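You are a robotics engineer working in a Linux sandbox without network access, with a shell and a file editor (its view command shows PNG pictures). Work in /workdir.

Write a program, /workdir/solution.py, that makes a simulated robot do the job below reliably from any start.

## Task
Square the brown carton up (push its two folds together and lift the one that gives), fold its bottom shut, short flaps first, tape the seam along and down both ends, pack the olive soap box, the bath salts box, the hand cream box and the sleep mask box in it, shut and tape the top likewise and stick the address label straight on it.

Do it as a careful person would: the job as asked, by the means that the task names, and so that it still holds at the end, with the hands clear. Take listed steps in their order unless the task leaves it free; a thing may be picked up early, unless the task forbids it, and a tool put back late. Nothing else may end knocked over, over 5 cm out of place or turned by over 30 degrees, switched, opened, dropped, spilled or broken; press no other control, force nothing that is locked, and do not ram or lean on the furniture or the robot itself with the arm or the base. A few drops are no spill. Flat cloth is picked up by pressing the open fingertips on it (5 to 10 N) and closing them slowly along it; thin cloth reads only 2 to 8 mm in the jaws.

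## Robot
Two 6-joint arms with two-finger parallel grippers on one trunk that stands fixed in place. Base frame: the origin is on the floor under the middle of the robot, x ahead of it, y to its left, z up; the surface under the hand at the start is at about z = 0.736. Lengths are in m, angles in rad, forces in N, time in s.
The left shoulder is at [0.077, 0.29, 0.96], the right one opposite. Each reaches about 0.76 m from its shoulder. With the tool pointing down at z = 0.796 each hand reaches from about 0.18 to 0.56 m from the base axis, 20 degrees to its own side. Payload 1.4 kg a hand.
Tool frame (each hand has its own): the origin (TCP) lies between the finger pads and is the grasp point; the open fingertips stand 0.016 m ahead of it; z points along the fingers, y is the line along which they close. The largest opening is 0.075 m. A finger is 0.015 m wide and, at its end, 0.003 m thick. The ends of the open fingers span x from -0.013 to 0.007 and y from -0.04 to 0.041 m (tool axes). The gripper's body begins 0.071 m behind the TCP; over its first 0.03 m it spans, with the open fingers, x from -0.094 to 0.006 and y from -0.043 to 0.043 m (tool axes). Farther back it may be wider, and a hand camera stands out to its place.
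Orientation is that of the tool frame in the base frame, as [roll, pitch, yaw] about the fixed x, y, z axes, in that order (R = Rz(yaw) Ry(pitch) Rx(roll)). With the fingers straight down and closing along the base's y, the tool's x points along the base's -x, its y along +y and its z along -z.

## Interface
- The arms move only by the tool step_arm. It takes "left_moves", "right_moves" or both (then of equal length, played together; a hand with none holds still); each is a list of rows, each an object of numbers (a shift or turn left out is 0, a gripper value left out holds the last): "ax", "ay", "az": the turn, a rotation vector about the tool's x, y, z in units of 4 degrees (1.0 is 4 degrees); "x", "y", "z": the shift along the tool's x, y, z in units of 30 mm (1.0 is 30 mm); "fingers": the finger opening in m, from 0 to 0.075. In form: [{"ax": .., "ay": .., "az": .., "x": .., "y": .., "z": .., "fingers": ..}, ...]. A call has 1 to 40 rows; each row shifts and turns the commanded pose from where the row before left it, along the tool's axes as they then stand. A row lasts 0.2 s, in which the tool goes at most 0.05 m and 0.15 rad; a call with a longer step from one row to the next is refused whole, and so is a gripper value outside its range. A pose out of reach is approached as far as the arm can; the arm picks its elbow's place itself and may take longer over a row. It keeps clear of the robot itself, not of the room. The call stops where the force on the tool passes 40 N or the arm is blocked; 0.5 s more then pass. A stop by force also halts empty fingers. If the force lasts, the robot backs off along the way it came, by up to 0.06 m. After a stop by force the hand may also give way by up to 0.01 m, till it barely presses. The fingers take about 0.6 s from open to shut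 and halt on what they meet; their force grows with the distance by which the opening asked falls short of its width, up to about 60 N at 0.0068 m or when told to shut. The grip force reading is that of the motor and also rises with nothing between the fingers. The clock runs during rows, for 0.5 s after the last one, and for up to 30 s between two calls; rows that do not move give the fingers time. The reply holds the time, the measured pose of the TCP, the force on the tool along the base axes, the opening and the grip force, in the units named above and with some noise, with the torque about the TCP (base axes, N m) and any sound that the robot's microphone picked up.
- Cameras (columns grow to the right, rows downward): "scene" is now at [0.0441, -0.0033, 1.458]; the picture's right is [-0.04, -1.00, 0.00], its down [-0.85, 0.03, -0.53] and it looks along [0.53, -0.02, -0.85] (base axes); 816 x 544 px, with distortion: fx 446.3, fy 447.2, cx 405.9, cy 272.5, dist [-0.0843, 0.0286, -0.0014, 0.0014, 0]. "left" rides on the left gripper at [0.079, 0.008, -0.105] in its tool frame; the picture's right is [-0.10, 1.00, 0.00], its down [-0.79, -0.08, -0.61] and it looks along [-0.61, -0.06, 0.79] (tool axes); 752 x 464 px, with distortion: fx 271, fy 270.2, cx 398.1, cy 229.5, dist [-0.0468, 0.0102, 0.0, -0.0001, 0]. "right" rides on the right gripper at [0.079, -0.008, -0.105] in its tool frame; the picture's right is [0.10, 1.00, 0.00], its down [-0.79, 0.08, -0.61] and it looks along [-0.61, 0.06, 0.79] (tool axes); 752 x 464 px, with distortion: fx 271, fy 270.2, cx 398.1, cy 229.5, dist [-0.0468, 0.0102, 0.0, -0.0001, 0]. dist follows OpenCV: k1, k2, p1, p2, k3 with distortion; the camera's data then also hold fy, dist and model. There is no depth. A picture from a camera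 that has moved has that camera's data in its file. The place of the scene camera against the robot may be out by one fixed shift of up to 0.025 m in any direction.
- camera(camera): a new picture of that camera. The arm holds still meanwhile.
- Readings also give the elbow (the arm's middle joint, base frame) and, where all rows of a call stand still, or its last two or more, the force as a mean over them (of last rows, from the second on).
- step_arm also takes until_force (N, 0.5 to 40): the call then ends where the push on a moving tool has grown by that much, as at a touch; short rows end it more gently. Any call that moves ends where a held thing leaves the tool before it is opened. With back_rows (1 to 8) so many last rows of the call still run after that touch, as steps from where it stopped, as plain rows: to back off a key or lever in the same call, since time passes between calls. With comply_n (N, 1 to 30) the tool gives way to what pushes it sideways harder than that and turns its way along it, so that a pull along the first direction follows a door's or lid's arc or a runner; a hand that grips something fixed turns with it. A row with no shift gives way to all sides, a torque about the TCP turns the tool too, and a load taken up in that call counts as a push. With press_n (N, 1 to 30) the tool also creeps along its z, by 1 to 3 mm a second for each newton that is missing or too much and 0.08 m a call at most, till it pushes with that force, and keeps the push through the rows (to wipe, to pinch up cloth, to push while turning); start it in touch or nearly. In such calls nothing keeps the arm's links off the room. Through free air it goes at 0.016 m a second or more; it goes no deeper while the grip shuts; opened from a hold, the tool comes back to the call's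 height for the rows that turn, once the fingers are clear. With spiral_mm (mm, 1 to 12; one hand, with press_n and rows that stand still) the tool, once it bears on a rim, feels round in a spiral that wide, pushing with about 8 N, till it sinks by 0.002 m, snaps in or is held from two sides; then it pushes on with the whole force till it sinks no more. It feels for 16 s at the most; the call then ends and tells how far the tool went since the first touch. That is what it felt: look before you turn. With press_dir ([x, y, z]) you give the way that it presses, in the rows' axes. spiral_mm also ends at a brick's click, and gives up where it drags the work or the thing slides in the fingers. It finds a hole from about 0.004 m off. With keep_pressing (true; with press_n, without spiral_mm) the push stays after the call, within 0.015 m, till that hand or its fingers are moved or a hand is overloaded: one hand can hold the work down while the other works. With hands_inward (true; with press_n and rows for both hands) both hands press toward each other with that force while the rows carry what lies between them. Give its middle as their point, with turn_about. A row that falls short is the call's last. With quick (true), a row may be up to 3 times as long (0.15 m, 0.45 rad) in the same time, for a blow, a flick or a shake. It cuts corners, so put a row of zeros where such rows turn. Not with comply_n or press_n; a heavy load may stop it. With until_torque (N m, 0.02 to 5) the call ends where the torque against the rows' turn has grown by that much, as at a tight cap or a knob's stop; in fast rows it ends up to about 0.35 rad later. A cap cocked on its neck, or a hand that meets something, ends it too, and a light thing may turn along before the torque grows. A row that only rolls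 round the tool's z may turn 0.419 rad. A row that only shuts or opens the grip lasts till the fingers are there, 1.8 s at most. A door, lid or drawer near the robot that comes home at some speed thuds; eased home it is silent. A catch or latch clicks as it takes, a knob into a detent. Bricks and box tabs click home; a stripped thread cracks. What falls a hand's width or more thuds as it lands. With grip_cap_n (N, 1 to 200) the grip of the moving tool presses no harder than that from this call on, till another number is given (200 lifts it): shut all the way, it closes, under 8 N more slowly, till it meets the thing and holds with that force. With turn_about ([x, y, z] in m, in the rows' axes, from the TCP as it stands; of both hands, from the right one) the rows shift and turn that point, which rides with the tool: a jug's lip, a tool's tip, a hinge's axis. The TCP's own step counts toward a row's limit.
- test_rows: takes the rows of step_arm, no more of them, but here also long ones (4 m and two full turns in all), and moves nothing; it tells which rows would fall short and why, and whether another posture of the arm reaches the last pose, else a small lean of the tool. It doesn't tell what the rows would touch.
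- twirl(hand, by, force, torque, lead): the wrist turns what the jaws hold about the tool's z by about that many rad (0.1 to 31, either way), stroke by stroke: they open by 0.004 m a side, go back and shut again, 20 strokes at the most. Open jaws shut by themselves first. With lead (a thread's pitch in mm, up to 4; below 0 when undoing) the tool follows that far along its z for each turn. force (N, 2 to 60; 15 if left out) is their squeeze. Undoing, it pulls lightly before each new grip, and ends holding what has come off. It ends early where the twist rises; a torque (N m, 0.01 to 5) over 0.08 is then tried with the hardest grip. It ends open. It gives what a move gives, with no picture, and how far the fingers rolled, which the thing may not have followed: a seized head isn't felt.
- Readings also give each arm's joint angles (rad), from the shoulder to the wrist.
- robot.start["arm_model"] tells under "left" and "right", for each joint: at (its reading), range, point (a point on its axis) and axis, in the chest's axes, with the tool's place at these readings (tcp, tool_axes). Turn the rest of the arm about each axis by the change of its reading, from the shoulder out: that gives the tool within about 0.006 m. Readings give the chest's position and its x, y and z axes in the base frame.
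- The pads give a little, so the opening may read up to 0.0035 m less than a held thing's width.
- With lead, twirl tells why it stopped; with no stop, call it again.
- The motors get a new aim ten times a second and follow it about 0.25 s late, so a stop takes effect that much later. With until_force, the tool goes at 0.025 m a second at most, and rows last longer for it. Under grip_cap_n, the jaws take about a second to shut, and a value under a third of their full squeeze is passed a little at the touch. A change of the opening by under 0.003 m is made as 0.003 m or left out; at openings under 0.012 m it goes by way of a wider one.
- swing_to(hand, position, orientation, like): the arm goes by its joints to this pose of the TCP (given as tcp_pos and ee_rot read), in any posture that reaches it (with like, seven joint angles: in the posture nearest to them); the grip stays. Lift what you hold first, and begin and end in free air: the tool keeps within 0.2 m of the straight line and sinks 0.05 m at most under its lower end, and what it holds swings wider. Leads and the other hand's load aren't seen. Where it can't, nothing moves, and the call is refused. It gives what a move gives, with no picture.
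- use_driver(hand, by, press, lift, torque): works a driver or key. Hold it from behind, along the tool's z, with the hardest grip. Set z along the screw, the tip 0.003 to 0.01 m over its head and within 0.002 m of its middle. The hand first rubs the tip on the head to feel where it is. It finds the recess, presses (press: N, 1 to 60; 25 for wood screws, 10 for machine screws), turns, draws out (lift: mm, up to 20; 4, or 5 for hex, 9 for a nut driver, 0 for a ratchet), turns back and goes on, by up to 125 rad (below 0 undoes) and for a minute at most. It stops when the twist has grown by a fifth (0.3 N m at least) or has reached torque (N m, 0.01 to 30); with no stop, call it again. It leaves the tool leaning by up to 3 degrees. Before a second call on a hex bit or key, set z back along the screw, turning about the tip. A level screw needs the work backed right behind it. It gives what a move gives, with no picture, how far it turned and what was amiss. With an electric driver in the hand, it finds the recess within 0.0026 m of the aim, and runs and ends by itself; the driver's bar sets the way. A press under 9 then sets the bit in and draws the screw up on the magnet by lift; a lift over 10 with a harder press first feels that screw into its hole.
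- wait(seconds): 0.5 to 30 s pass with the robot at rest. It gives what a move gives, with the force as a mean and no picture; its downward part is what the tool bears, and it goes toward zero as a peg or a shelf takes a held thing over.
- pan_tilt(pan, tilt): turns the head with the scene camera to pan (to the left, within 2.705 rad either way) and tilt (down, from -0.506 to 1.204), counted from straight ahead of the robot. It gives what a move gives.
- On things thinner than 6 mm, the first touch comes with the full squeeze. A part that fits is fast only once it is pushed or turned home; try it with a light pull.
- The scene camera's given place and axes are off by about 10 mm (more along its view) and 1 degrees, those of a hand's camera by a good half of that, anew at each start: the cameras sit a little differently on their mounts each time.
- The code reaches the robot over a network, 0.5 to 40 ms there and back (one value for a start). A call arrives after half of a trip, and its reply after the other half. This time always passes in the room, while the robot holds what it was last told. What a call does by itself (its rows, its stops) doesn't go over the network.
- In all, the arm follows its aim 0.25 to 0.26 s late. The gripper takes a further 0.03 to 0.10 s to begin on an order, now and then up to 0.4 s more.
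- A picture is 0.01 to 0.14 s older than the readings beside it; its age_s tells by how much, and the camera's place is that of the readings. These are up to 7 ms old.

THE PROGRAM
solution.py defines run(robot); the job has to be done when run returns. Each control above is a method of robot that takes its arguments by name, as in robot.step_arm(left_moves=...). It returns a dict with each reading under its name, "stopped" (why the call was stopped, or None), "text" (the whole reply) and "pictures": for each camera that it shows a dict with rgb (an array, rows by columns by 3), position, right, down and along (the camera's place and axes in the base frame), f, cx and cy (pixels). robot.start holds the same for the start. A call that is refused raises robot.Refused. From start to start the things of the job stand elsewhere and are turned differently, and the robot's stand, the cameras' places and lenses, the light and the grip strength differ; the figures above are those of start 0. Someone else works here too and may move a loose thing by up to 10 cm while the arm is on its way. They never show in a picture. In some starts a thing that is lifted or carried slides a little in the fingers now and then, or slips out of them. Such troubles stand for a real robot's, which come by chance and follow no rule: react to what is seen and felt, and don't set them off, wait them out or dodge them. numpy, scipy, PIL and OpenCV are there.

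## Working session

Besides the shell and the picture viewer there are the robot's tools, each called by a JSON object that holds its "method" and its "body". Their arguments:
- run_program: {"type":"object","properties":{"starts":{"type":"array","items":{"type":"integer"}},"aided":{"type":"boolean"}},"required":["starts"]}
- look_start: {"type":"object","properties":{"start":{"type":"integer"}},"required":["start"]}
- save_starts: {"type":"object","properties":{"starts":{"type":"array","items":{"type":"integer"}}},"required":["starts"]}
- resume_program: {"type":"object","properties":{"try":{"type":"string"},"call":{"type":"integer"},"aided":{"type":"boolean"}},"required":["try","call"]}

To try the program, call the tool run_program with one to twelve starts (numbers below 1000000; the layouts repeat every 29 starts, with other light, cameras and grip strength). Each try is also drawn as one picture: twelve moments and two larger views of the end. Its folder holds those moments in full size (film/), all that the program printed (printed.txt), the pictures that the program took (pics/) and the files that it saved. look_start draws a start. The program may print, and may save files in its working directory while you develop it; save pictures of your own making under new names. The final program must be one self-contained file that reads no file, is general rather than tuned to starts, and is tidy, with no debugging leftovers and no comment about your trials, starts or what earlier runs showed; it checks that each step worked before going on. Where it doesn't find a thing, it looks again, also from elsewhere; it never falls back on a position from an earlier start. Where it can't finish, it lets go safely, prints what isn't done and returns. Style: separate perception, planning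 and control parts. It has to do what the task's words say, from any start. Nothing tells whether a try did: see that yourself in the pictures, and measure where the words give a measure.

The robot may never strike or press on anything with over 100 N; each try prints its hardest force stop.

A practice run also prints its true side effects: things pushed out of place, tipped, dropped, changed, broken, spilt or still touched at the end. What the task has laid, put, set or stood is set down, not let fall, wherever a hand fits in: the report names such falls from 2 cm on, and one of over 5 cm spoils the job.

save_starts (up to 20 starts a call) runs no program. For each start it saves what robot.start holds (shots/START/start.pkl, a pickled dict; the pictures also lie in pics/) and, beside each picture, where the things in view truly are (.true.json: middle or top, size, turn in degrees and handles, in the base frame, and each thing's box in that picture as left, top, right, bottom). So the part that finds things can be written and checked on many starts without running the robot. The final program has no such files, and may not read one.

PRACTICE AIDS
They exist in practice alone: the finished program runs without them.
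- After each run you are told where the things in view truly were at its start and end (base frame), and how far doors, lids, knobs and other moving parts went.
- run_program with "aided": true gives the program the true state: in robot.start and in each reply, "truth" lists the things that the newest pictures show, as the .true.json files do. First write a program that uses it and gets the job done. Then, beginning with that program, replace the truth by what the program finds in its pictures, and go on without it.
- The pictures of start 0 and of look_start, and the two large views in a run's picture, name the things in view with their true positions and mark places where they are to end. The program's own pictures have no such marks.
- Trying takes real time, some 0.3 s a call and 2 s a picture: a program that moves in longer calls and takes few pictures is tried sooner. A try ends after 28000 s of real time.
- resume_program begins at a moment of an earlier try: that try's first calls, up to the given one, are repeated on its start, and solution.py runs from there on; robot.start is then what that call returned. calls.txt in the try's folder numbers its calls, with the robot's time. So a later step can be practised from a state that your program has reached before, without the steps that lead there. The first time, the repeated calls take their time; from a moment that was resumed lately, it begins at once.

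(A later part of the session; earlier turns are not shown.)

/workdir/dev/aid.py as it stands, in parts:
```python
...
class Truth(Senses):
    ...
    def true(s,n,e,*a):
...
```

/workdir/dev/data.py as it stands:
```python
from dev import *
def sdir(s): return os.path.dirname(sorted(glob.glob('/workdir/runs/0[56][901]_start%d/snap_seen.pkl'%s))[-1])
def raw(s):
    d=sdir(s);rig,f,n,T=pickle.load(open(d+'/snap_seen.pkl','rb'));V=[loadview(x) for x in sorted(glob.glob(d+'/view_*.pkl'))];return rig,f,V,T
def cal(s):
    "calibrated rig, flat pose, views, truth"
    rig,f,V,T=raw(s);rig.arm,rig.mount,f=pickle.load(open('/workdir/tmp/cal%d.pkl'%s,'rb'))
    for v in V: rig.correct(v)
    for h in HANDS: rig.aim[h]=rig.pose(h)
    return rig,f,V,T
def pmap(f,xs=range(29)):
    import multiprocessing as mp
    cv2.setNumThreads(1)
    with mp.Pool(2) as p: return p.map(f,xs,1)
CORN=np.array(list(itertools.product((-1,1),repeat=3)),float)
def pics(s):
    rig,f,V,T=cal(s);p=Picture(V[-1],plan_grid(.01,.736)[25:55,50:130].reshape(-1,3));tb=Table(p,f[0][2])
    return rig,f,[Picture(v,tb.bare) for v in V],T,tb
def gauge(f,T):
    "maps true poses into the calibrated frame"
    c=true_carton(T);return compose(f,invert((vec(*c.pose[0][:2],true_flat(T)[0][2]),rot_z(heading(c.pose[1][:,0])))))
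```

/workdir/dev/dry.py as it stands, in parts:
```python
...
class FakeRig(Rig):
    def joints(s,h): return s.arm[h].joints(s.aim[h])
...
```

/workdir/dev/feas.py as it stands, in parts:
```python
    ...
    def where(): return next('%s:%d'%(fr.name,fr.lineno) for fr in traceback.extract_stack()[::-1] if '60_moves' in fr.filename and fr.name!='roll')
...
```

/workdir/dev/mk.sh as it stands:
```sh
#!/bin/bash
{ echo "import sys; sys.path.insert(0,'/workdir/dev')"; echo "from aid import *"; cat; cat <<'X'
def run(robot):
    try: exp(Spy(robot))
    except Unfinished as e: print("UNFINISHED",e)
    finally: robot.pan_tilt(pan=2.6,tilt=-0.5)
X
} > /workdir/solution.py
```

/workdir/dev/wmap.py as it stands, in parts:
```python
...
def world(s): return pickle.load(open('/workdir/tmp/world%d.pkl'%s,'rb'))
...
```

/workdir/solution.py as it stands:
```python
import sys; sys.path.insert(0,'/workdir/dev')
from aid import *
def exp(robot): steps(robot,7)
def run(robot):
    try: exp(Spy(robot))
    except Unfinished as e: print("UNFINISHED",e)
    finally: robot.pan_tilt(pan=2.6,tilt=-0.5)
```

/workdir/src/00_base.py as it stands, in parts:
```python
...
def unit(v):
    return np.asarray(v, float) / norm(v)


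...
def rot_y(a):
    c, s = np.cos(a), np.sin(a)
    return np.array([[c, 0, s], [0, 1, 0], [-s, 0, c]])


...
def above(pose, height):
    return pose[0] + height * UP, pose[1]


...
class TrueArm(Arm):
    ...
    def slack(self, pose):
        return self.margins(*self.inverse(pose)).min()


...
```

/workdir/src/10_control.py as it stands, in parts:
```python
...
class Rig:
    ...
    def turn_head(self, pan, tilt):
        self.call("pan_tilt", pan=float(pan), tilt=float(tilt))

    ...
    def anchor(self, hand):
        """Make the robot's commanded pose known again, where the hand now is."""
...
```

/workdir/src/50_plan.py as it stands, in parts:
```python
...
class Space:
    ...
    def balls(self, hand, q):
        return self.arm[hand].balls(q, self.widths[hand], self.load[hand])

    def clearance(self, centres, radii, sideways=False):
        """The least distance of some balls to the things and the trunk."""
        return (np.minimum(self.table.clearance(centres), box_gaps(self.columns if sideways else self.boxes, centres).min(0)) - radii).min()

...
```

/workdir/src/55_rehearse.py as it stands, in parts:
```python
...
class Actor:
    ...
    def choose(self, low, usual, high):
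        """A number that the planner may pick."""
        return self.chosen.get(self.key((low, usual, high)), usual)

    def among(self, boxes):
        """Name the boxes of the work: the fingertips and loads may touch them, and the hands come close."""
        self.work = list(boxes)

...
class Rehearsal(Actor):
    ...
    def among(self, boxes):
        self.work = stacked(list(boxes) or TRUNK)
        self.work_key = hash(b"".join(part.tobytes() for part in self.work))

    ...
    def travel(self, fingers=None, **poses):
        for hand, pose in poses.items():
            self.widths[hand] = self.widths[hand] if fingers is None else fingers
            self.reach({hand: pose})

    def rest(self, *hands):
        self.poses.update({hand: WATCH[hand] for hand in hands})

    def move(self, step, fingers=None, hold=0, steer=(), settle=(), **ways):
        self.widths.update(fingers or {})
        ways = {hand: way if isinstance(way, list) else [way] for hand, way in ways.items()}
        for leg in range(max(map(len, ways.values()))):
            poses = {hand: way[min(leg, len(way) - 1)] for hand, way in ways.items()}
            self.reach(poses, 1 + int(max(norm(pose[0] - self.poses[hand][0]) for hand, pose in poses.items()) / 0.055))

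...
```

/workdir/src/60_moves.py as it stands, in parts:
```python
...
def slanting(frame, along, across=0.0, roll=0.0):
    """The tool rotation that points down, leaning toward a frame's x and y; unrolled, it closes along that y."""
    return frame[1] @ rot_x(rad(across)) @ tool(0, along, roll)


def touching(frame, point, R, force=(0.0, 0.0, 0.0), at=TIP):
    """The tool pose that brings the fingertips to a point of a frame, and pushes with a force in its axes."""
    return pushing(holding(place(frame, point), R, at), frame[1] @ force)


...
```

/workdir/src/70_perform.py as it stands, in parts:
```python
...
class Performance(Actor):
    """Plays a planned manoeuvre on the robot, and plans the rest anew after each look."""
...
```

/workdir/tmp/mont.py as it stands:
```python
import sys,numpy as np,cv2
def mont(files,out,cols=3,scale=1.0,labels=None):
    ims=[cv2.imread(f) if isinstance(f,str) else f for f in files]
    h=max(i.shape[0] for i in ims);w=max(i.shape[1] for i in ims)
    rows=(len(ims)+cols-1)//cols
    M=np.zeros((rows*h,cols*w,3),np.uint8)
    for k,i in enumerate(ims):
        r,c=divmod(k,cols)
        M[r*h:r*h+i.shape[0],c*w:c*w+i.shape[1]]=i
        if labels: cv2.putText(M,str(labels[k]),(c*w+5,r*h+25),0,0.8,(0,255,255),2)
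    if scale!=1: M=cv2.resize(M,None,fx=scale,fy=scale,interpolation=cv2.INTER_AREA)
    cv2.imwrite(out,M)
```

```bash
cd /workdir && cat dev/dev.py dev/feas.py dev/sub.py dev/v.py; for s in 0 2 24 14; do echo == $s; grep open_up runs/062_start$s/trace.txt | cut -c1-200 | head -20; done
```

```text
import os;os.environ['OPENBLAS_NUM_THREADS']='1'
"dev helpers: all of src plus logging, truth, snapshots"
import sys,pickle,os,glob,types
sys.path.insert(0,'/workdir/dev');sys.path.insert(0,'/workdir/tmp')
_m=types.ModuleType('sol');sys.modules['sol']=_m
for _f in sorted(glob.glob('/workdir/src/*.py')): exec(compile(open(_f).read(),_f,'exec'),_m.__dict__)
from sol import *
import sol
from mont import mont
np.set_printoptions(precision=4,suppress=True,linewidth=190)
class Spy:
    def __init__(s,robot): s.robot=robot;s.start=robot.start;s.Refused=robot.Refused;s.n=0;s.T={};s.now={};s.note(robot.start)
    def note(s,r):
        s.now={t['name']:t for t in r.get('truth') or []};s.T.update(s.now)
    def __getattr__(s,name):
        def f(**kw):
            s.n+=1;r=getattr(s.robot,name)(**kw);s.note(r)
            ex=[l for l in r['text'].split('\n') if not l.startswith(('t:','left_','right_','chest','head','taken')) and 'joints allow' not in l]
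            if ex: print('  #%d'%s.n,' | '.join(ex)[:300])
            return r
        return f
_look=Rig.look
def look(s,name='scene'):
    v=_look(s,name);v.truth=dict(s.robot.now);v.n=s.robot.n;v.aim=dict(s.aim)
    d=dict(v.__dict__);pickle.dump(d,open('view_%04d.pkl'%s.robot.n,'wb'));return v
Rig.look=look
def show(rig,*hands,tag=''):
    print('#%d %s'%(rig.robot.n,tag),' | '.join('%s %s lag%s a%s P%s w%.1f'%(h[0],np.round(rig.where(h),3),np.round(rig.lag(h)*1000).astype(int),np.round(deg(turn_of(rig.pose(h)[1]@rig.aim[h][1].T))).astype(int),np.round(rig.push(h)).astype(int),rig.width(h)*1000) for h in hands or HANDS))
def state(rig,cam='scene',extra=()):
    T=rig.look(cam).truth if cam else rig.robot.now
    c=T.get('brown carton',{})
    print('   #%d CARTON'%rig.robot.n,c.get('centre'),c.get('yaw'),c.get('tilt'),' '.join('%s=%g'%(''.join(w[0] for w in k.split()[2:]),v['now']) for k,v in sorted(T.items()) if 'now' in v and abs(v['now'])>.5),*[(k,T[k]['centre'],T[k]['yaw'],T[k]['tilt']) for k in extra if k in T])
    return T
def snap(rig,name,obj=None):
    r=rig.robot;rig.robot=None;rd=rig.reading;rig.reading={k:v for k,v in rd.items() if k!='pictures'}
    pickle.dump((rig,obj,r.n,r.T),open('snap_%s.pkl'%name,'wb'));rig.robot=r;print('SNAP',name,'call',r.n)
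def rundir(run): return glob.glob('/workdir/runs/%s*'%run)[0]
def restore(robot,run,name):
    rig,obj,n,T=pickle.load(open(rundir(run)+'/snap_%s.pkl'%name,'rb'));rig.robot=robot;robot.n=n;rig.load={h:l if isinstance(l,Load) else Load() for h,l in rig.load.items()};robot.T={**T,**robot.T};return rig,obj
def loadview(f):
    v=View.__new__(View);v.__dict__.update(pickle.load(open(f,'rb')));return v
def views(run): return [loadview(f) for f in sorted(glob.glob(rundir(run)+'/view_*.pkl'))]
def view(run,n): return loadview(rundir(run)+'/view_%04d.pkl'%n)
def bgr(v,g=.75): return (255*(v.rgb[:,:,::-1]/255.)**g).astype(np.uint8).copy()
def out(im): cv2.imwrite('/workdir/tmp/m0.png',im)
def true_flat(T):
    c=T['brown carton inside'];R=rot_z(rad(c['yaw']));p=np.array(c['top'])+R@[.08,.0443,0];p[2]=c['top'][2]-.084;return p,R
def tpose(t): return vec(*t['centre']),rot_z(rad(t['yaw']))
WN=['front','right','back','left']
def true_carton(T,guess=None,quiet=True):
    "Carton (UPPER = named bottom) from the truth entries"
    ang=[rad(T['brown carton %s wall'%n]['now']) if n!='back' else np.pi-rad(T['brown carton back wall']['now']) for n in WN[1:] if 'brown carton %s wall'%n in T]
    c=Carton((np.zeros(3),np.eye(3)),ang[0] if ang else (guess.angle if guess else SQUARE),None if guess is None else guess.flaps);A=[];B=[]
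    names=['brown carton']+['brown carton %s wall'%n for n in WN[1:]]+['brown carton %s %s flap'%(n,e) for e in('bottom','top') for n in WN]
    for i,n in enumerate(names[4:]):
        if n in T: c.flaps[i//4,i%4]=rad(T[n]['now'])
    def fit():
        A=[];B=[]
        for i,(n,p) in enumerate(zip(names,c.panels())):
            if n in T:
                A.append(p[0][0]);B.append(T[n]['centre'])
                if i>=4: A.append(c.flap(i%4,i//4-1)[0]);B.append(T[n]['pivot'])
        A=np.array(A);B=np.array(B)
        if len(A)<3: return None,None
        R=Rotation.align_vectors(B-B.mean(0),A-A.mean(0))[0].as_matrix();P=(B.mean(0)-R@A.mean(0),R)
        return P,place(P,A)-B
    P,e=fit()
    if P is None: return guess
    if not ang:
        def f(x): c.angle=x[0];return fit()[1].ravel()
        f(least_squares(f,[c.angle]).x);P,e=fit()
    if not quiet: print('truth fit',np.round(e*1000,1).tolist())
    c.pose=P;return c
def cstate(rig,cam='scene',guess=None,tag=''):
    T=rig.look(cam).truth if cam else rig.robot.now
    c=true_carton(T,guess)
    if c is None: print('   no carton');return
    fl=[' '.join('%d'%round(T['brown carton %s %s flap'%(n,e)]['now']) if 'brown carton %s %s flap'%(n,e) in T else '?' for n in WN) for e in('bottom','top')]
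    print('   #%d %s C%s yaw%.0f z%s th%.1f bot[%s] top[%s]'%(rig.robot.n,tag,np.round(c.pose[0],3),deg(heading(c.pose[1][:,0])),np.round(c.pose[1][:,2],2),deg(c.angle),*fl))
    return c
from dev import *
import time
from data import pmap
from wmap import world,wmap
def W(s):
    rig,f,B,g,l,tb,_=world(s);rig.load={h:Load() for h in HANDS};return rig,f,B,g,l,tb
NAMES='J1 J2 J3 J4 J5 J6 reach things self table work'.split()
def worst(plan,n=2):
    "the tightest places of a plan"
    import traceback
    R=sol.Rehearsal;tags={};r0,m0=R.reach,R.mind
    def where(): return next('%s:%d'%(fr.name,fr.lineno) for fr in traceback.extract_stack()[::-1] if '60_moves' in fr.filename and fr.name!='roll')
    def reach(s,poses,parts=1): tags[len(s.eases)]=(where(),[h[0]+'.'+k for h in poses for k in NAMES]+['arms']);r0(s,poses,parts)
    def mind(s,*e): tags[len(s.eases)]=(where(),['fit']+['foot']*20);m0(s,*e)
    R.reach,R.mind=reach,mind
    try: E=plan.rehearse().eases
    finally: R.reach,R.mind=r0,m0
    L=sorted((e.min(),tags[i][0]+' '+tags[i][1][e.argmin()]) for i,e in enumerate(E));o={}
    for e,t in L: o.setdefault(t,e)
    return ', '.join('%.0f %s'%(e*1000,t) for t,e in list(o.items())[:n] if e<.004 or t==L[0][1])
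def xy(p): return '(%.2f %.2f %.0f)'%(*p[0][:2],deg(heading(p[1][:,0])))
def result(plan): return plan.manoeuvre(Rehearsal(plan.space,plan.chosen,plan.seen,plan.memory))
def solve(rig,tb,boxes,*ms,**k):
    t=time.process_time();p=best_plan(Space(rig,tb,boxes),ms,**k);p.t=time.process_time()-t;p.txt='%s [%.0fs]'%(worst(p),p.t);return p
def sub(f,a,b):
    import glob
    f=glob.glob('/workdir/src/%s*'%f)[0] if '/' not in f else f
    s=open(f).read();assert a in s,(f,a);open(f,'w').write(s.replace(a,b))
def between(f,a,b,new):
    import glob
    f=glob.glob('/workdir/src/%s*'%f)[0] if '/' not in f else f
    s=open(f).read();i=s.index(a);j=s.index(b,i+1) if b else len(s);open(f,'w').write(s[:i]+new+s[j:])
from dev import *
import argparse
ap=argparse.ArgumentParser();ap.add_argument('run',nargs='?');ap.add_argument('-s',default=':');ap.add_argument('-c',type=int,default=4);ap.add_argument('-z',type=float,default=1);ap.add_argument('--hz',type=float);ap.add_argument('--crop',default='250,60,750,440');ap.add_argument('--hcrop');ap.add_argument('-n');ap.add_argument('-k');ap.add_argument('--noflip',action='store_true')
a=ap.parse_args()
run=a.run or sorted(os.listdir('/workdir/runs'))[-1]
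fs=sorted(glob.glob(rundir(run)+'/view_*.pkl'))
if a.k: fs=[f for f in fs if any((lambda r:int(r[0])<=int(f[-8:-4])<=int(r[-1]))(k.split('-')) for k in a.k.split(','))]
V=[loadview(f) for f in fs]
if a.n: V=[v for v in V if v.name in a.n.split(',')]
V=eval('V[%s]'%a.s);ims=[]
for v in V:
    im=bgr(v);cr=a.crop if v.name=='scene' else a.hcrop;z=a.z if v.name=='scene' else (a.hz or a.z*(1 if a.hcrop else .665))
    if cr: x0,y0,x1,y1=map(int,cr.split(','));im=im[y0:y1,x0:x1]
    if v.name!='scene' and not a.noflip: im=im[::-1,::-1]
    ims.append(cv2.resize(im,None,fx=z,fy=z,interpolation=cv2.INTER_CUBIC if z>1 else cv2.INTER_AREA))
mont(ims,'/workdir/tmp/m0.png',min(a.c,len(ims)),1,[v.n for v in V])
== 0
#55 open_up:77 l lag[-1 2 -3] P[0 0 1] w0.0 C[413 -247 743] y-104 z[-0.97 0.24 0. ] th2 [0 0 0 0 0 0 0 0]
#56 open_up:77 r lag[1 0 -1] P[0 0 1] w0.0 C[413 -247 743] y-104 z[-0.97 0.24 0. ] th2 [0 0 0 0 0 0 0 0]
#57 open_up:77 l lag[-1 1 -1] P[0 1 1] w0.0 r lag[-1 -1 -1] P[0 0 1] w0.0 C[413 -247 743] y-104 z[-0.97 0.24 0. ] th2 [0 0 0 0 0 0 0 0]
#58 open_up:77 l lag[1 0 1] P[0 0 1] w0.0 r lag[-3 3 0] P[0 0 2] w0.0 C[413 -247 743] y-104 z[-0.97 0.24 0. ] th2 [0 0 0 0 0 0 0 0]
#62 open_up:79 l lag[1 -1 1] P[0 0 1] w0.0 r lag[2 1 3] P[0 0 1] w0.0 C[413 -247 743] y-104 z[-0.97 0.24 0. ] th2 [0 0 0 0 0 0 0 0]
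#63 open_up:79 l lag[0 0 -2] P[0 0 1] w0.0 r lag[-1 0 -1] P[0 0 1] w0.0 C[413 -247 743] y-104 z[-0.97 0.24 -0. ] th2 [0 0 0 0 0 0 0 0]
#64 open_up:79 l lag[0 1 -2] P[0 1 1] w0.0 r lag[-1 2 -2] P[0 0 2] w0.0 C[413 -247 743] y-104 z[-0.97 0.24 -0. ] th2 [0 0 0 0 0 0 0 0]
#65 open_up:80 l lag[-1 2 2] P[0 0 -1] w0.0 r lag[-1 1 2] P[0 0 0] w0.0 C[413 -247 743] y-104 z[-0.97 0.24 -0. ] th2 [0 0 0 0 0 0 0 0]
#66 open_up:81 l lag[-4 -2 2] P[-1 -7 -4] w0.0 r lag[-1 9 2] P[1 6 -1] w0.0 C[413 -244 743] y-104 z[-0.97 0.24 -0. ] th2 [0 0 0 0 0 0 0 0]
#67 open_up:87 l lag[-4 -2 2] P[-2 -9 -3] w0.0 r lag[0 9 1] P[1 8 0] w0.0 C[414 -244 752] y-104 z[-0.97 0.24 -0.01] th2 [0 0 0 0 0 0 0 0]
#68 open_up:87 l lag[-5 -7 3] P[-7 -29 -5] w0.0 r lag[1 11 4] P[5 26 -4] w0.0 C[414 -243 753] y-104 z[-0.97 0.24 0. ] th2 [0 0 0 0 0 0 0 0]
#69 open_up:87 l lag[-5 -5 2] P[-6 -26 -4] w0.0 r lag[-1 8 1] P[6 25 -4] w0.0 C[414 -243 763] y-104 z[-0.97 0.24 -0. ] th2 [0 0 0 0 0 0 0 0]
#70 open_up:87 l lag[-4 -2 2] P[-2 -9 -3] w0.0 r lag[0 -1 1] P[2 9 -2] w0.0 C[416 -241 776] y-104 z[-0.97 0.23 -0.01] th2 [0 0 0 0 0 0 0 0]
#71 open_up:87 l lag[-3 -1 2] P[0 -4 -3] w0.0 r lag[-1 -16 0] P[2 6 -1] w0.0 C[417 -238 793] y-103 z[-0.97 0.23 -0.01] th2 [0 0 0 0 0 0 0 0]
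#72 open_up:87 l lag[-3 -1 2] P[0 -3 -3] w0.0 r lag[3 -45 5] P[3 10 -5] w0.0 C[424 -232 813] y-102 z[-0.98 0.19 -0.02] th2 [0 0 0 0 0 0 0 0]
#73 open_up:87 l lag[5 13 2] P[0 -4 -5] w0.0 r lag[10 -70 9] P[2 13 -5] w0.0 C[436 -217 816] y-100 z[-0.99 0.17 -0.02] th2 [0 0 0 0 0 0 0 0]
#74 open_up:87 l lag[15 25 2] P[0 -7 -7] w0.0 r lag[10 -86 11] P[3 16 -6] w0.0 C[446 -204 818] y-101 z[-0.98 0.18 -0.02] th2 [0 0 0 0 0 0 0 0]
#75 open_up:89 r lag[-2 -1 0] P[0 0 1] w0.0 C[425 -218 743] y-106 z[-0.96 0.27 0. ] th2 [0 0 0 0 0 0 0 0]
#76 open_up:90 l lag[1 1 -1] P[0 1 1] w0.0 r lag[-1 -1 1] P[0 0 0] w0.0 C[422 -228 743] y-105 z[-0.97 0.26 0. ] th2 [0 0 0 0 0 0 0 0]
#77 open_up:91 r lag[-1 0 -1] P[0 0 1] w0.0 C[422 -228 742] y-105 z[-0.97 0.26 -0. ] th2 [0 0 0 0 0 0 0 0]
== 2
#55 open_up:77 l lag[0 0 -3] P[-1 1 1] w0.0 C[524 -197 747] y-97 z[-0.99 0.12 0. ] th2 [0 0 0 0 0 0 0 0]
#56 open_up:77 r lag[0 2 -2] P[0 0 1] w0.0 C[524 -197 747] y-97 z[-0.99 0.12 0. ] th2 [0 0 0 0 0 0 0 0]
#57 open_up:77 l lag[-2 1 -1] P[0 0 0] w0.0 r lag[-1 0 -1] P[0 0 1] w0.0 C[524 -197 747] y-97 z[-0.99 0.12 0. ] th2 [0 0 0 0 0 0 0 0]
#58 open_up:77 l lag[0 -1 -2] P[0 0 1] w0.0 C[524 -197 747] y-97 z[-0.99 0.12 0. ] th2 [0 0 0 0 0 0 0 0]
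#62 open_up:79 l lag[-3 0 -1] P[0 0 1] w0.0 r lag[1 -1 1] P[0 0 1] w0.0 C[524 -197 747] y-97 z[-0.99 0.12 -0. ] th2 [0 0 0 0 0 0 0 0]
#63 open_up:79 l lag[1 1 2] P[0 0 1] w0.0 C[524 -197 747] y-97 z[-0.99 0.12 -0. ] th2 [0 0 0 0 0 0 0 0]
#64 open_up:79 l lag[0 -1 1] P[0 0 1] w0.0 C[524 -197 747] y-97 z[-0.99 0.12 -0. ] th2 [0 0 0 0 0 0 0 0]
#65 open_up:80 l lag[-1 1 -3] P[0 0 0] w0.0 r lag[-2 -1 1] P[0 0 0] w0.0 C[524 -197 747] y-97 z[-0.99 0.12 -0. ] th2 [0 0 0 0 0 0 0 0]
#66 open_up:81 l lag[-2 -3 -2] P[-1 -7 -3] w0.0 r lag[-1 8 1] P[1 6 0] w0.0 C[525 -192 747] y-97 z[-0.99 0.12 -0. ] th2 [0 0 0 0 0 0 0 0]
#67 open_up:87 l lag[-2 -4 -2] P[-1 -9 -2] w0.0 r lag[-1 9 1] P[1 8 0] w0.0 C[524 -192 756] y-97 z[-0.99 0.12 0. ] th2 [0 0 0 0 0 0 0 0]
#68 open_up:87 l lag[-3 2 0] P[-2 -30 -7] w0.0 r lag[2 3 6] P[2 25 -5] w0.0 C[524 -197 747] y-97 z[-0.99 0.12 0. ] th2 [0 0 0 0 0 0 0 0]
== 24
#93 open_up:77 l lag[0 -2 0] P[0 0 0] w0.0 C[429 -143 744] y-92 z[-1. 0.03 -0. ] th2 [0 0 0 0 0 0 0 0]
#94 open_up:77 r lag[-1 -1 -3] P[0 0 1] w0.0 C[430 -143 744] y-92 z[-1. 0.03 -0. ] th2 [0 0 0 0 0 0 0 0]
#95 open_up:77 l lag[-1 -1 -3] P[0 1 1] w0.0 r lag[-3 1 -3] P[0 0 2] w0.0 C[430 -143 744] y-92 z[-1. 0.03 -0. ] th2 [0 0 0 0 0 0 0 0]
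#96 open_up:77 l lag[1 2 2] P[0 0 1] w0.0 r lag[5 -1 4] P[0 0 1] w0.0 C[430 -143 744] y-92 z[-1. 0.03 -0. ] th2 [0 0 0 0 0 0 0 0]
#100 open_up:79 l lag[1 2 2] P[0 0 1] w0.0 r lag[4 -2 4] P[0 0 1] w0.0 C[429 -143 744] y-92 z[-1. 0.03 0. ] th2 [0 0 0 0 0 0 0 0]
#101 open_up:79 l lag[-1 -1 -1] P[0 1 1] w0.0 r lag[-2 1 -1] P[0 0 1] w0.0 C[429 -143 744] y-92 z[-1. 0.03 0. ] th2 [0 0 0 0 0 0 0 0]
#102 open_up:79 r lag[-1 2 -4] P[0 -1 3] w0.0 C[429 -143 744] y-92 z[-1. 0.03 0. ] th2 [0 0 0 0 0 0 0 0]
#103 open_up:80 l lag[-4 1 0] P[0 1 0] w0.0 r lag[0 1 3] P[0 0 -1] w0.0 C[429 -143 744] y-92 z[-1. 0.03 0. ] th2 [0 0 0 0 0 0 0 0]
#104 open_up:81 l lag[-3 -5 0] P[0 -7 -3] w0.0 r lag[-1 4 3] P[1 7 -1] w0.0 C[429 -142 745] y-92 z[-1. 0.03 -0. ] th2 [0 0 0 0 0 0 0 0]
#105 open_up:87 l lag[-3 -5 0] P[0 -9 -2] w0.0 r lag[5 4 2] P[0 9 0] w0.0 C[433 -141 754] y-91 z[-1. 0.01 -0. ] th2 [0 0 0 0 0 0 0 0]
#106 open_up:87 l lag[-4 2 -1] P[0 -31 -6] w0.0 r lag[11 -7 6] P[-1 25 -5] w0.0 C[435 -143 744] y-90 z[-1. 0. 0.] th2 [0 0 0 0 0 0 0 0]
== 14
#55 open_up:77 l lag[-2 2 -2] P[0 1 1] w0.0 C[412 -214 747] y-92 z[-1. 0.04 -0. ] th2 [0 0 0 0 0 0 0 0]
#56 open_up:77 r lag[0 0 -2] P[0 0 1] w0.0 C[412 -214 747] y-92 z[-1. 0.04 -0. ] th2 [0 0 0 0 0 0 0 0]
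#57 open_up:77 l lag[0 1 0] P[0 0 1] w0.0 r lag[-3 2 0] P[0 0 1] w0.0 C[412 -214 747] y-92 z[-1. 0.04 -0. ] th2 [0 0 0 0 0 0 0 0]
#58 open_up:77 r lag[3 -1 0] P[0 0 1] w0.0 C[412 -214 747] y-92 z[-1. 0.04 -0. ] th2 [0 0 0 0 0 0 0 0]
#62 open_up:79 l lag[1 0 0] P[0 0 1] w0.0 r lag[3 -1 2] P[0 0 0] w0.0 C[412 -214 747] y-92 z[-1. 0.04 0. ] th2 [0 0 0 0 0 0 0 0]
#63 open_up:79 r lag[-2 0 -2] P[0 0 1] w0.0 C[412 -215 747] y-92 z[-1. 0.04 0. ] th2 [0 0 0 0 0 0 0 0]
#64 open_up:79 r lag[-2 1 -1] P[0 0 1] w0.0 C[412 -215 747] y-92 z[-1. 0.04 0. ] th2 [0 0 0 0 0 0 0 0]
#65 open_up:80 l lag[-2 1 -1] P[0 0 0] w0.0 r lag[-1 0 1] P[0 0 0] w0.0 C[412 -215 747] y-92 z[-1. 0.04 0. ] th2 [0 0 0 0 0 0 0 0]
#66 open_up:81 l lag[-1 -5 0] P[0 -7 -3] w0.0 r lag[-2 5 2] P[1 7 -1] w0.0 C[412 -214 747] y-92 z[-1. 0.04 0. ] th2 [0 0 0 0 0 0 0 0]
#67 open_up:87 l lag[-1 -5 0] P[0 -9 -2] w0.0 r lag[0 6 1] P[0 9 -1] w0.0 C[413 -213 757] y-92 z[-1. 0.04 0. ] th2 [0 0 0 0 0 0 0 0]
#68 open_up:87 l lag[-1 -7 0] P[-1 -31 -3] w0.0 r lag[-2 11 6] P[0 28 -6] w0.0 C[412 -212 760] y-92 z[-1. 0.04 0. ] th11 [0 0 0 0 0 0 0 0]
#69 open_up:87 l lag[-1 -6 0] P[-1 -26 -3] w0.0 r lag[-6 10 4] P[2 26 -6] w0.0 C[410 -209 770] y-93 z[-1. 0.05 -0. ] th18 [0 0 0 0 0 0 0 0]
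#70 open_up:87 l lag[-1 -5 0] P[0 -9 -2] w0.0 r lag[-2 5 -1] P[0 9 -1] w0.0 C[413 -206 780] y-92 z[-1. 0.04 -0. ] th26 [0 0 0 0 0 0 0 0]
#71 open_up:87 l lag[-1 -5 0] P[0 -3 -2] w0.0 r lag[0 0 -3] P[0 3 1] w0.0 C[413 -197 797] y-92 z[-1. 0.04 0. ] th38 [0 0 0 0 0 0 0 0]
#72 open_up:87 l lag[-1 -5 0] P[1 -2 -2] w0.0 r lag[-1 1 -1] P[0 2 0] w0.0 C[414 -176 815] y-92 z[-1. 0.04 -0. ] th60 [0 0 0 0 0 0 0 0]
#73 open_up:87 l lag[1 -2 0] P[0 0 -2] w0.0 r lag[2 -6 2] P[0 2 -1] w0.0 C[416 -159 822] y-92 z[-1. 0.03 -0. ] th73 [0 0 0 0 0 0 0 0]
#74 open_up:87 l lag[1 -2 0] P[0 0 -1] w0.0 r lag[2 -3 2] P[0 2 0] w0.0 C[416 -142 826] y-92 z[-1. 0.03 -0. ] th86 [0 0 0 0 0 0 0 0]
#75 open_up:89 r lag[-1 2 1] P[0 0 1] w0.0 C[412 -207 779] y-92 z[-1. 0.04 -0. ] th25 [0 0 0 0 0 0 0 0]
#76 open_up:90 l lag[0 0 0] P[0 1 1] w0.0 r lag[0 1 0] P[0 0 1] w0.0 C[412 -207 779] y-92 z[-1. 0.04 0. ] th25 [0 0 0 0 0 0 0 0]
#77 open_up:91 r lag[-1 1 -1] P[0 0 0] w0.0 C[412 -207 779] y-92 z[-1. 0.04 -0. ] th25 [0 0 0 0 0 0 0 0]
```

```bash
cd /workdir && cat dev/dry.py dev/wmap.py dev/data.py; cat runs/062_start14/printed.txt | tail -12 | cut -c1-400; tail -3 runs/062_start14/trace.txt
```

```text
"kinematic dry run of the whole job: dry.py starts [first last]"
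from feas import *
class FakeRig(Rig):
    def joints(s,h): return s.arm[h].joints(s.aim[h])
    def width(s,h): return s.w[h]
    def settle(s,*a,**k): s.t+=.7*bool(a)
    def steer(s,h): pass
    def follow(s,paths,fingers=None,hold=0,**k):
        s.t+=.5+.2*(hold+max(map(len,paths.values())))
        for h,p in paths.items(): s.aim[h]=p[-1]
        s.w.update(fingers or {})
class Echo:
    def __getattr__(s,n): return lambda e,*a:e
def take(s,hand,thickness,load=Load(),most=200): s.rig.w[hand]=thickness;s.rig.load[hand]=load
Performance.take=take
LOG=[]
_plan=Job.plan
def plan(s,handled,*ms,**k):
    t=time.process_time();p=_plan(s,handled,*ms,**k);p.t=time.process_time()-t
    return p
Job.plan=plan
_perf=Job.perform;DONE=[]
def perform(s,p):
    if p.ease()<.001 or VERB:
        r=result(p);r=r.pose if isinstance(r,Carton) else r[0] if isinstance(r[0],tuple) else r
        LOG.append('%s%s %s [%.0fs]'%(p.manoeuvre.func.__name__,xy(r),worst(p),p.t))
    DONE.append(p.manoeuvre.func.__name__);return _perf(s,p)
Job.perform=perform
VERB='-v' in sys.argv
def job(s):
    rig,f,B,g,l,tb=W(s);rig.__class__=FakeRig;rig.t=0;rig.w=dict.fromkeys(HANDS,OPEN)
    J=Job(rig,Echo());J.table,J.flat,J.goods,J.gun,J.gun_home,J.label=tb,f,B,g,g,l;return J
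def one(s):
    LOG.clear();DONE.clear();t=time.process_time();J=job(s);J.rest();end='ok'
    a,b=[int(x) for x in sys.argv[2:4]] if len(sys.argv)>3 else (1,99)
    if a>1: J.__dict__.update(pickle.load(open('/workdir/tmp/dry%d_%d.pkl'%(s,a),'rb')))
    try:
        for i,(n,f) in list(enumerate(J.steps()))[a:b+1]:
            f();pickle.dump({k:v for k,v in J.__dict__.items() if k!='senses'},open('/workdir/tmp/dry%d_%d.pkl'%(s,i+1),'wb'))
    except Unfinished as e: end='FAIL %d %s: %s'%(i,n,e)
    print('%d %s sim %.0f cpu %.0f %s'%(s,end,J.rig.t,time.process_time()-t,' '.join('%s*%d'%(k,DONE.count(k)) for k in('clear_gun','shift_flat','shift_open','shift_shut','pass_on') if k in DONE))+''.join('\n    '+l for l in LOG),flush=True)
if __name__=='__main__': pmap(one,eval(sys.argv[1]))
from dev import *
def world(s): return pickle.load(open('/workdir/tmp/world%d.pkl'%s,'rb'))
def wmap(tb,K,z=2.6,marks=()):
    h=tb.heights;im=cv2.applyColorMap(np.uint8(np.clip(h*12,0,255)),cv2.COLORMAP_JET);im[h==0]=200;im[(h==0)&(tb.inset(tb.cells)>0)]=255
    im=cv2.resize(im,None,fx=z,fy=z,interpolation=cv2.INTER_NEAREST);px=lambda p:np.int32(((np.array(p)-tb.cells[0,0])[:,1::-1]*100+.5)*z)
    for x in (.3,.4,.5,.6):
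        for y in np.arange(-.6,.41,.1): cv2.circle(im,tuple(px([[x,y,0]])[0]),1+(abs(y)<.01),(0,0,255),-1)
    for b in K: cv2.polylines(im,[cv2.convexHull(px(corners(b)))],True,(0,0,0))
    for b,col in marks: cv2.polylines(im,[cv2.convexHull(px(corners(b)))],True,col)
    return im[::-1,::-1][int(5*z):-int(7*z),int(20*z):-int(18*z)].copy()
if __name__=='__main__':
    ims=[]
    for s in range(29):
        rig,f,B,g,l,tb,_=world(s)
        ims.append(wmap(tb,list(B.values())+within_frame(g,GUN_BOXES)+within_frame(l,[FEEDER])+[(l,LABEL_HALF),(f,FLAT_HALF)],marks=[((compose(f,(vec(-.11,0,0),np.eye(3))),vec(.08,.05,0)),(0,160,0))]))
    mont(ims,'/workdir/tmp/m0.png',5,1,list(range(29)))
from dev import *
def sdir(s): return os.path.dirname(sorted(glob.glob('/workdir/runs/0[56][901]_start%d/snap_seen.pkl'%s))[-1])
def raw(s):
    d=sdir(s);rig,f,n,T=pickle.load(open(d+'/snap_seen.pkl','rb'));V=[loadview(x) for x in sorted(glob.glob(d+'/view_*.pkl'))];return rig,f,V,T
def cal(s):
    "calibrated rig, flat pose, views, truth"
    rig,f,V,T=raw(s);rig.arm,rig.mount,f=pickle.load(open('/workdir/tmp/cal%d.pkl'%s,'rb'))
    for v in V: rig.correct(v)
    for h in HANDS: rig.aim[h]=rig.pose(h)
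    return rig,f,V,T
def pmap(f,xs=range(29)):
    import multiprocessing as mp
    cv2.setNumThreads(1)
    with mp.Pool(2) as p: return p.map(f,xs,1)
CORN=np.array(list(itertools.product((-1,1),repeat=3)),float)
def pics(s):
    rig,f,V,T=cal(s);p=Picture(V[-1],plan_grid(.01,.736)[25:55,50:130].reshape(-1,3));tb=Table(p,f[0][2])
    return rig,f,[Picture(v,tb.bare) for v in V],T,tb
def gauge(f,T):
    "maps true poses into the calibrated frame"
    c=true_carton(T);return compose(f,invert((vec(*c.pose[0][:2],true_flat(T)[0][2]),rot_z(heading(c.pose[1][:,0])))))
  #218 heard: rip, rip
  #219 heard: rip
  #221 heard: rip
  #222 heard: rip
  #225 heard: rip
  #227 heard: rip
  #228 heard: snap
#242 standing d[0 2 0] r[0 0 2] th88 up[90 90 90 90] lo[0 1 0 0]
== step 6 at call 242 t 383 cpu 25
> lay_down (0.41 -0.15 -92) 
  #243 left hand out of reach, approached as far as the arm can: row 13 (row 13: the arm would meet the robot's body; short by 0.007 m and 0.052 rad)
UNFINISHED an arm was stopped: out of reach
#238 lay_gun:268 r lag[0 1 -2] P[0 0 0] w57.0 C[419 -175 872] y-52 z[-0. 0. 1.] th88 [90 90 0 90 0 0 0 0]
#239 rest:40 r lag[-1 1 -2] P[0 1 2] w57.0 C[419 -175 872] y-51 z[-0. 0. 1.] th88 [90 90 90 90 0 0 0 0]
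#243 carry:368 l lag[18 14 1] P[-11 3 14] w0.0 C[419 -175 872] y-51 z[-0. 0. 1.] th88 [90 90 90 90 0 0 0 0]
```

```bash
cd /workdir && cat >> dev/aid.py <<'E'
def quick(robot):
    "a Job as after the survey, from the stored world of this start (0..28)"
    from data import gauge,raw
    s=int(os.getcwd().split('start')[-1]);r0,f,B,g,l,tb,bases=world(s);rig=Rig(robot);rig.arm,rig.mount=r0.arm,r0.mount
    for h in HANDS: rig.anchor(h)
    rig.turn_head(-0.2,1.0)
    J=Job(rig,Truth(rig));J.table,J.flat,J.goods,J.gun,J.gun_home,J.label=tb,f,B,g,g,l;J.senses.table=tb;J.senses.G=gauge(f,raw(s)[3]);J.senses.usual=bases if isinstance(bases,dict) else {}
    J.rest();return J
E
python3 - <<'E'
import sys;sys.path.insert(0,'/workdir/dev')
from feas import *
print(world(0)[-1])
E
dev/mk.sh <<'E'
def exp(robot):
    J=quick(robot);rig=J.rig;flat=J.flat
    plan=J.plan(["carton"],partial(open_up,flat=flat),attempts=1);do=Performance(rig,J.senses,plan)
    across={h:do.choose(-10,0,40) for h in HANDS};print(across)
    def th():
        T=robot.now;return T['brown carton right wall']['now'] if 'brown carton right wall' in T else 180-T['brown carton back wall']['now']
    for ll,lr in ((24,24),(32,24),(32,32),(40,32),(40,40),(48,40)):
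        def left(x,z,f): return touching(flat,(x,0,z),slanting(flat,ll,across['left'],-90),f)
        def right(x,z,f): return touching(flat,(x,0,z),slanting(flat,-lr,across['right'],-90),f)
        sl=[rig.arm['left'].slack(left(-.2,0,(0,0,0))),rig.arm['right'].slack(right(.2,0,(0,0,0)))]
        sp=plan.space;cl=[sp.clearance(*rig.arm[h].balls(rig.arm[h].joints(p),0)) for h,p in (('left',left(-.203,0,(0,0,0))),('right',right(.203,0,(0,0,0))))]
        if min(sl)<.05 or min(cl)<0: print(ll,lr,'no room',np.round(sl,2),np.round(cl,3));continue
        do.among([(above(flat,.007),FLAT_HALF)])
        do.travel(0.,left=left(-.203,.022,(0,0,0)),right=right(.203,.022,(0,0,0)))
        do.move(.006,left=left(-.203,.001,(0,0,-3)),right=right(.203,.001,(0,0,-3)))
        o=['z',*np.round([rig.lag(h)[2]*1000 for h in HANDS],1)]
        do.move(.004,left=left(-.194,.001,(10,0,-4)),right=right(.194,.001,(-10,0,-2)))
        o+=['z',*np.round([rig.lag(h)[2]*1000 for h in HANDS],1)]
        x,_,z=vec(.03,0,BOARD)+rot_y(-rad(7))@(.164,0,-.0034)
        try:
            for F in (10,15,20,25,30):
                push=-F*unit((x+.19,0,z))
                do.move(.008,left=left(-.194,.001,(-push[0],0,-2-F/10)),right=right(x,z,push));o.append('%d:%.0f/%.0f'%(F,th(),1000*norm(rig.where('left')-rig.where('right'))))
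                if th()>7: break
        except Unfinished as e: o.append('stop')
        print(ll,lr,*o)
        do.move(.008,left=left(-.194,.001,(3,0,-2)),right=right(.194,.006,(-3,0,0)))
        do.move(.008,left=[left(-.21,.004,(0,0,0)),left(-.21,.03,(0,0,0))],right=[right(.21,.006,(0,0,0)),right(.21,.03,(0,0,0))])
        J.senses.now=robot.now;flat=J.senses.true('flat',flat)
        if th()>2.5: print(' rest',th())
E
```

```text
{'scene': array([ 4.6018, -0.1946, -0.056 ], dtype=float32), 'left': array([ 4.6057, -0.1475, -0.0298], dtype=float32), 'right': array([ 4.7099, -0.1701,  0.0405], dtype=float32)}
```

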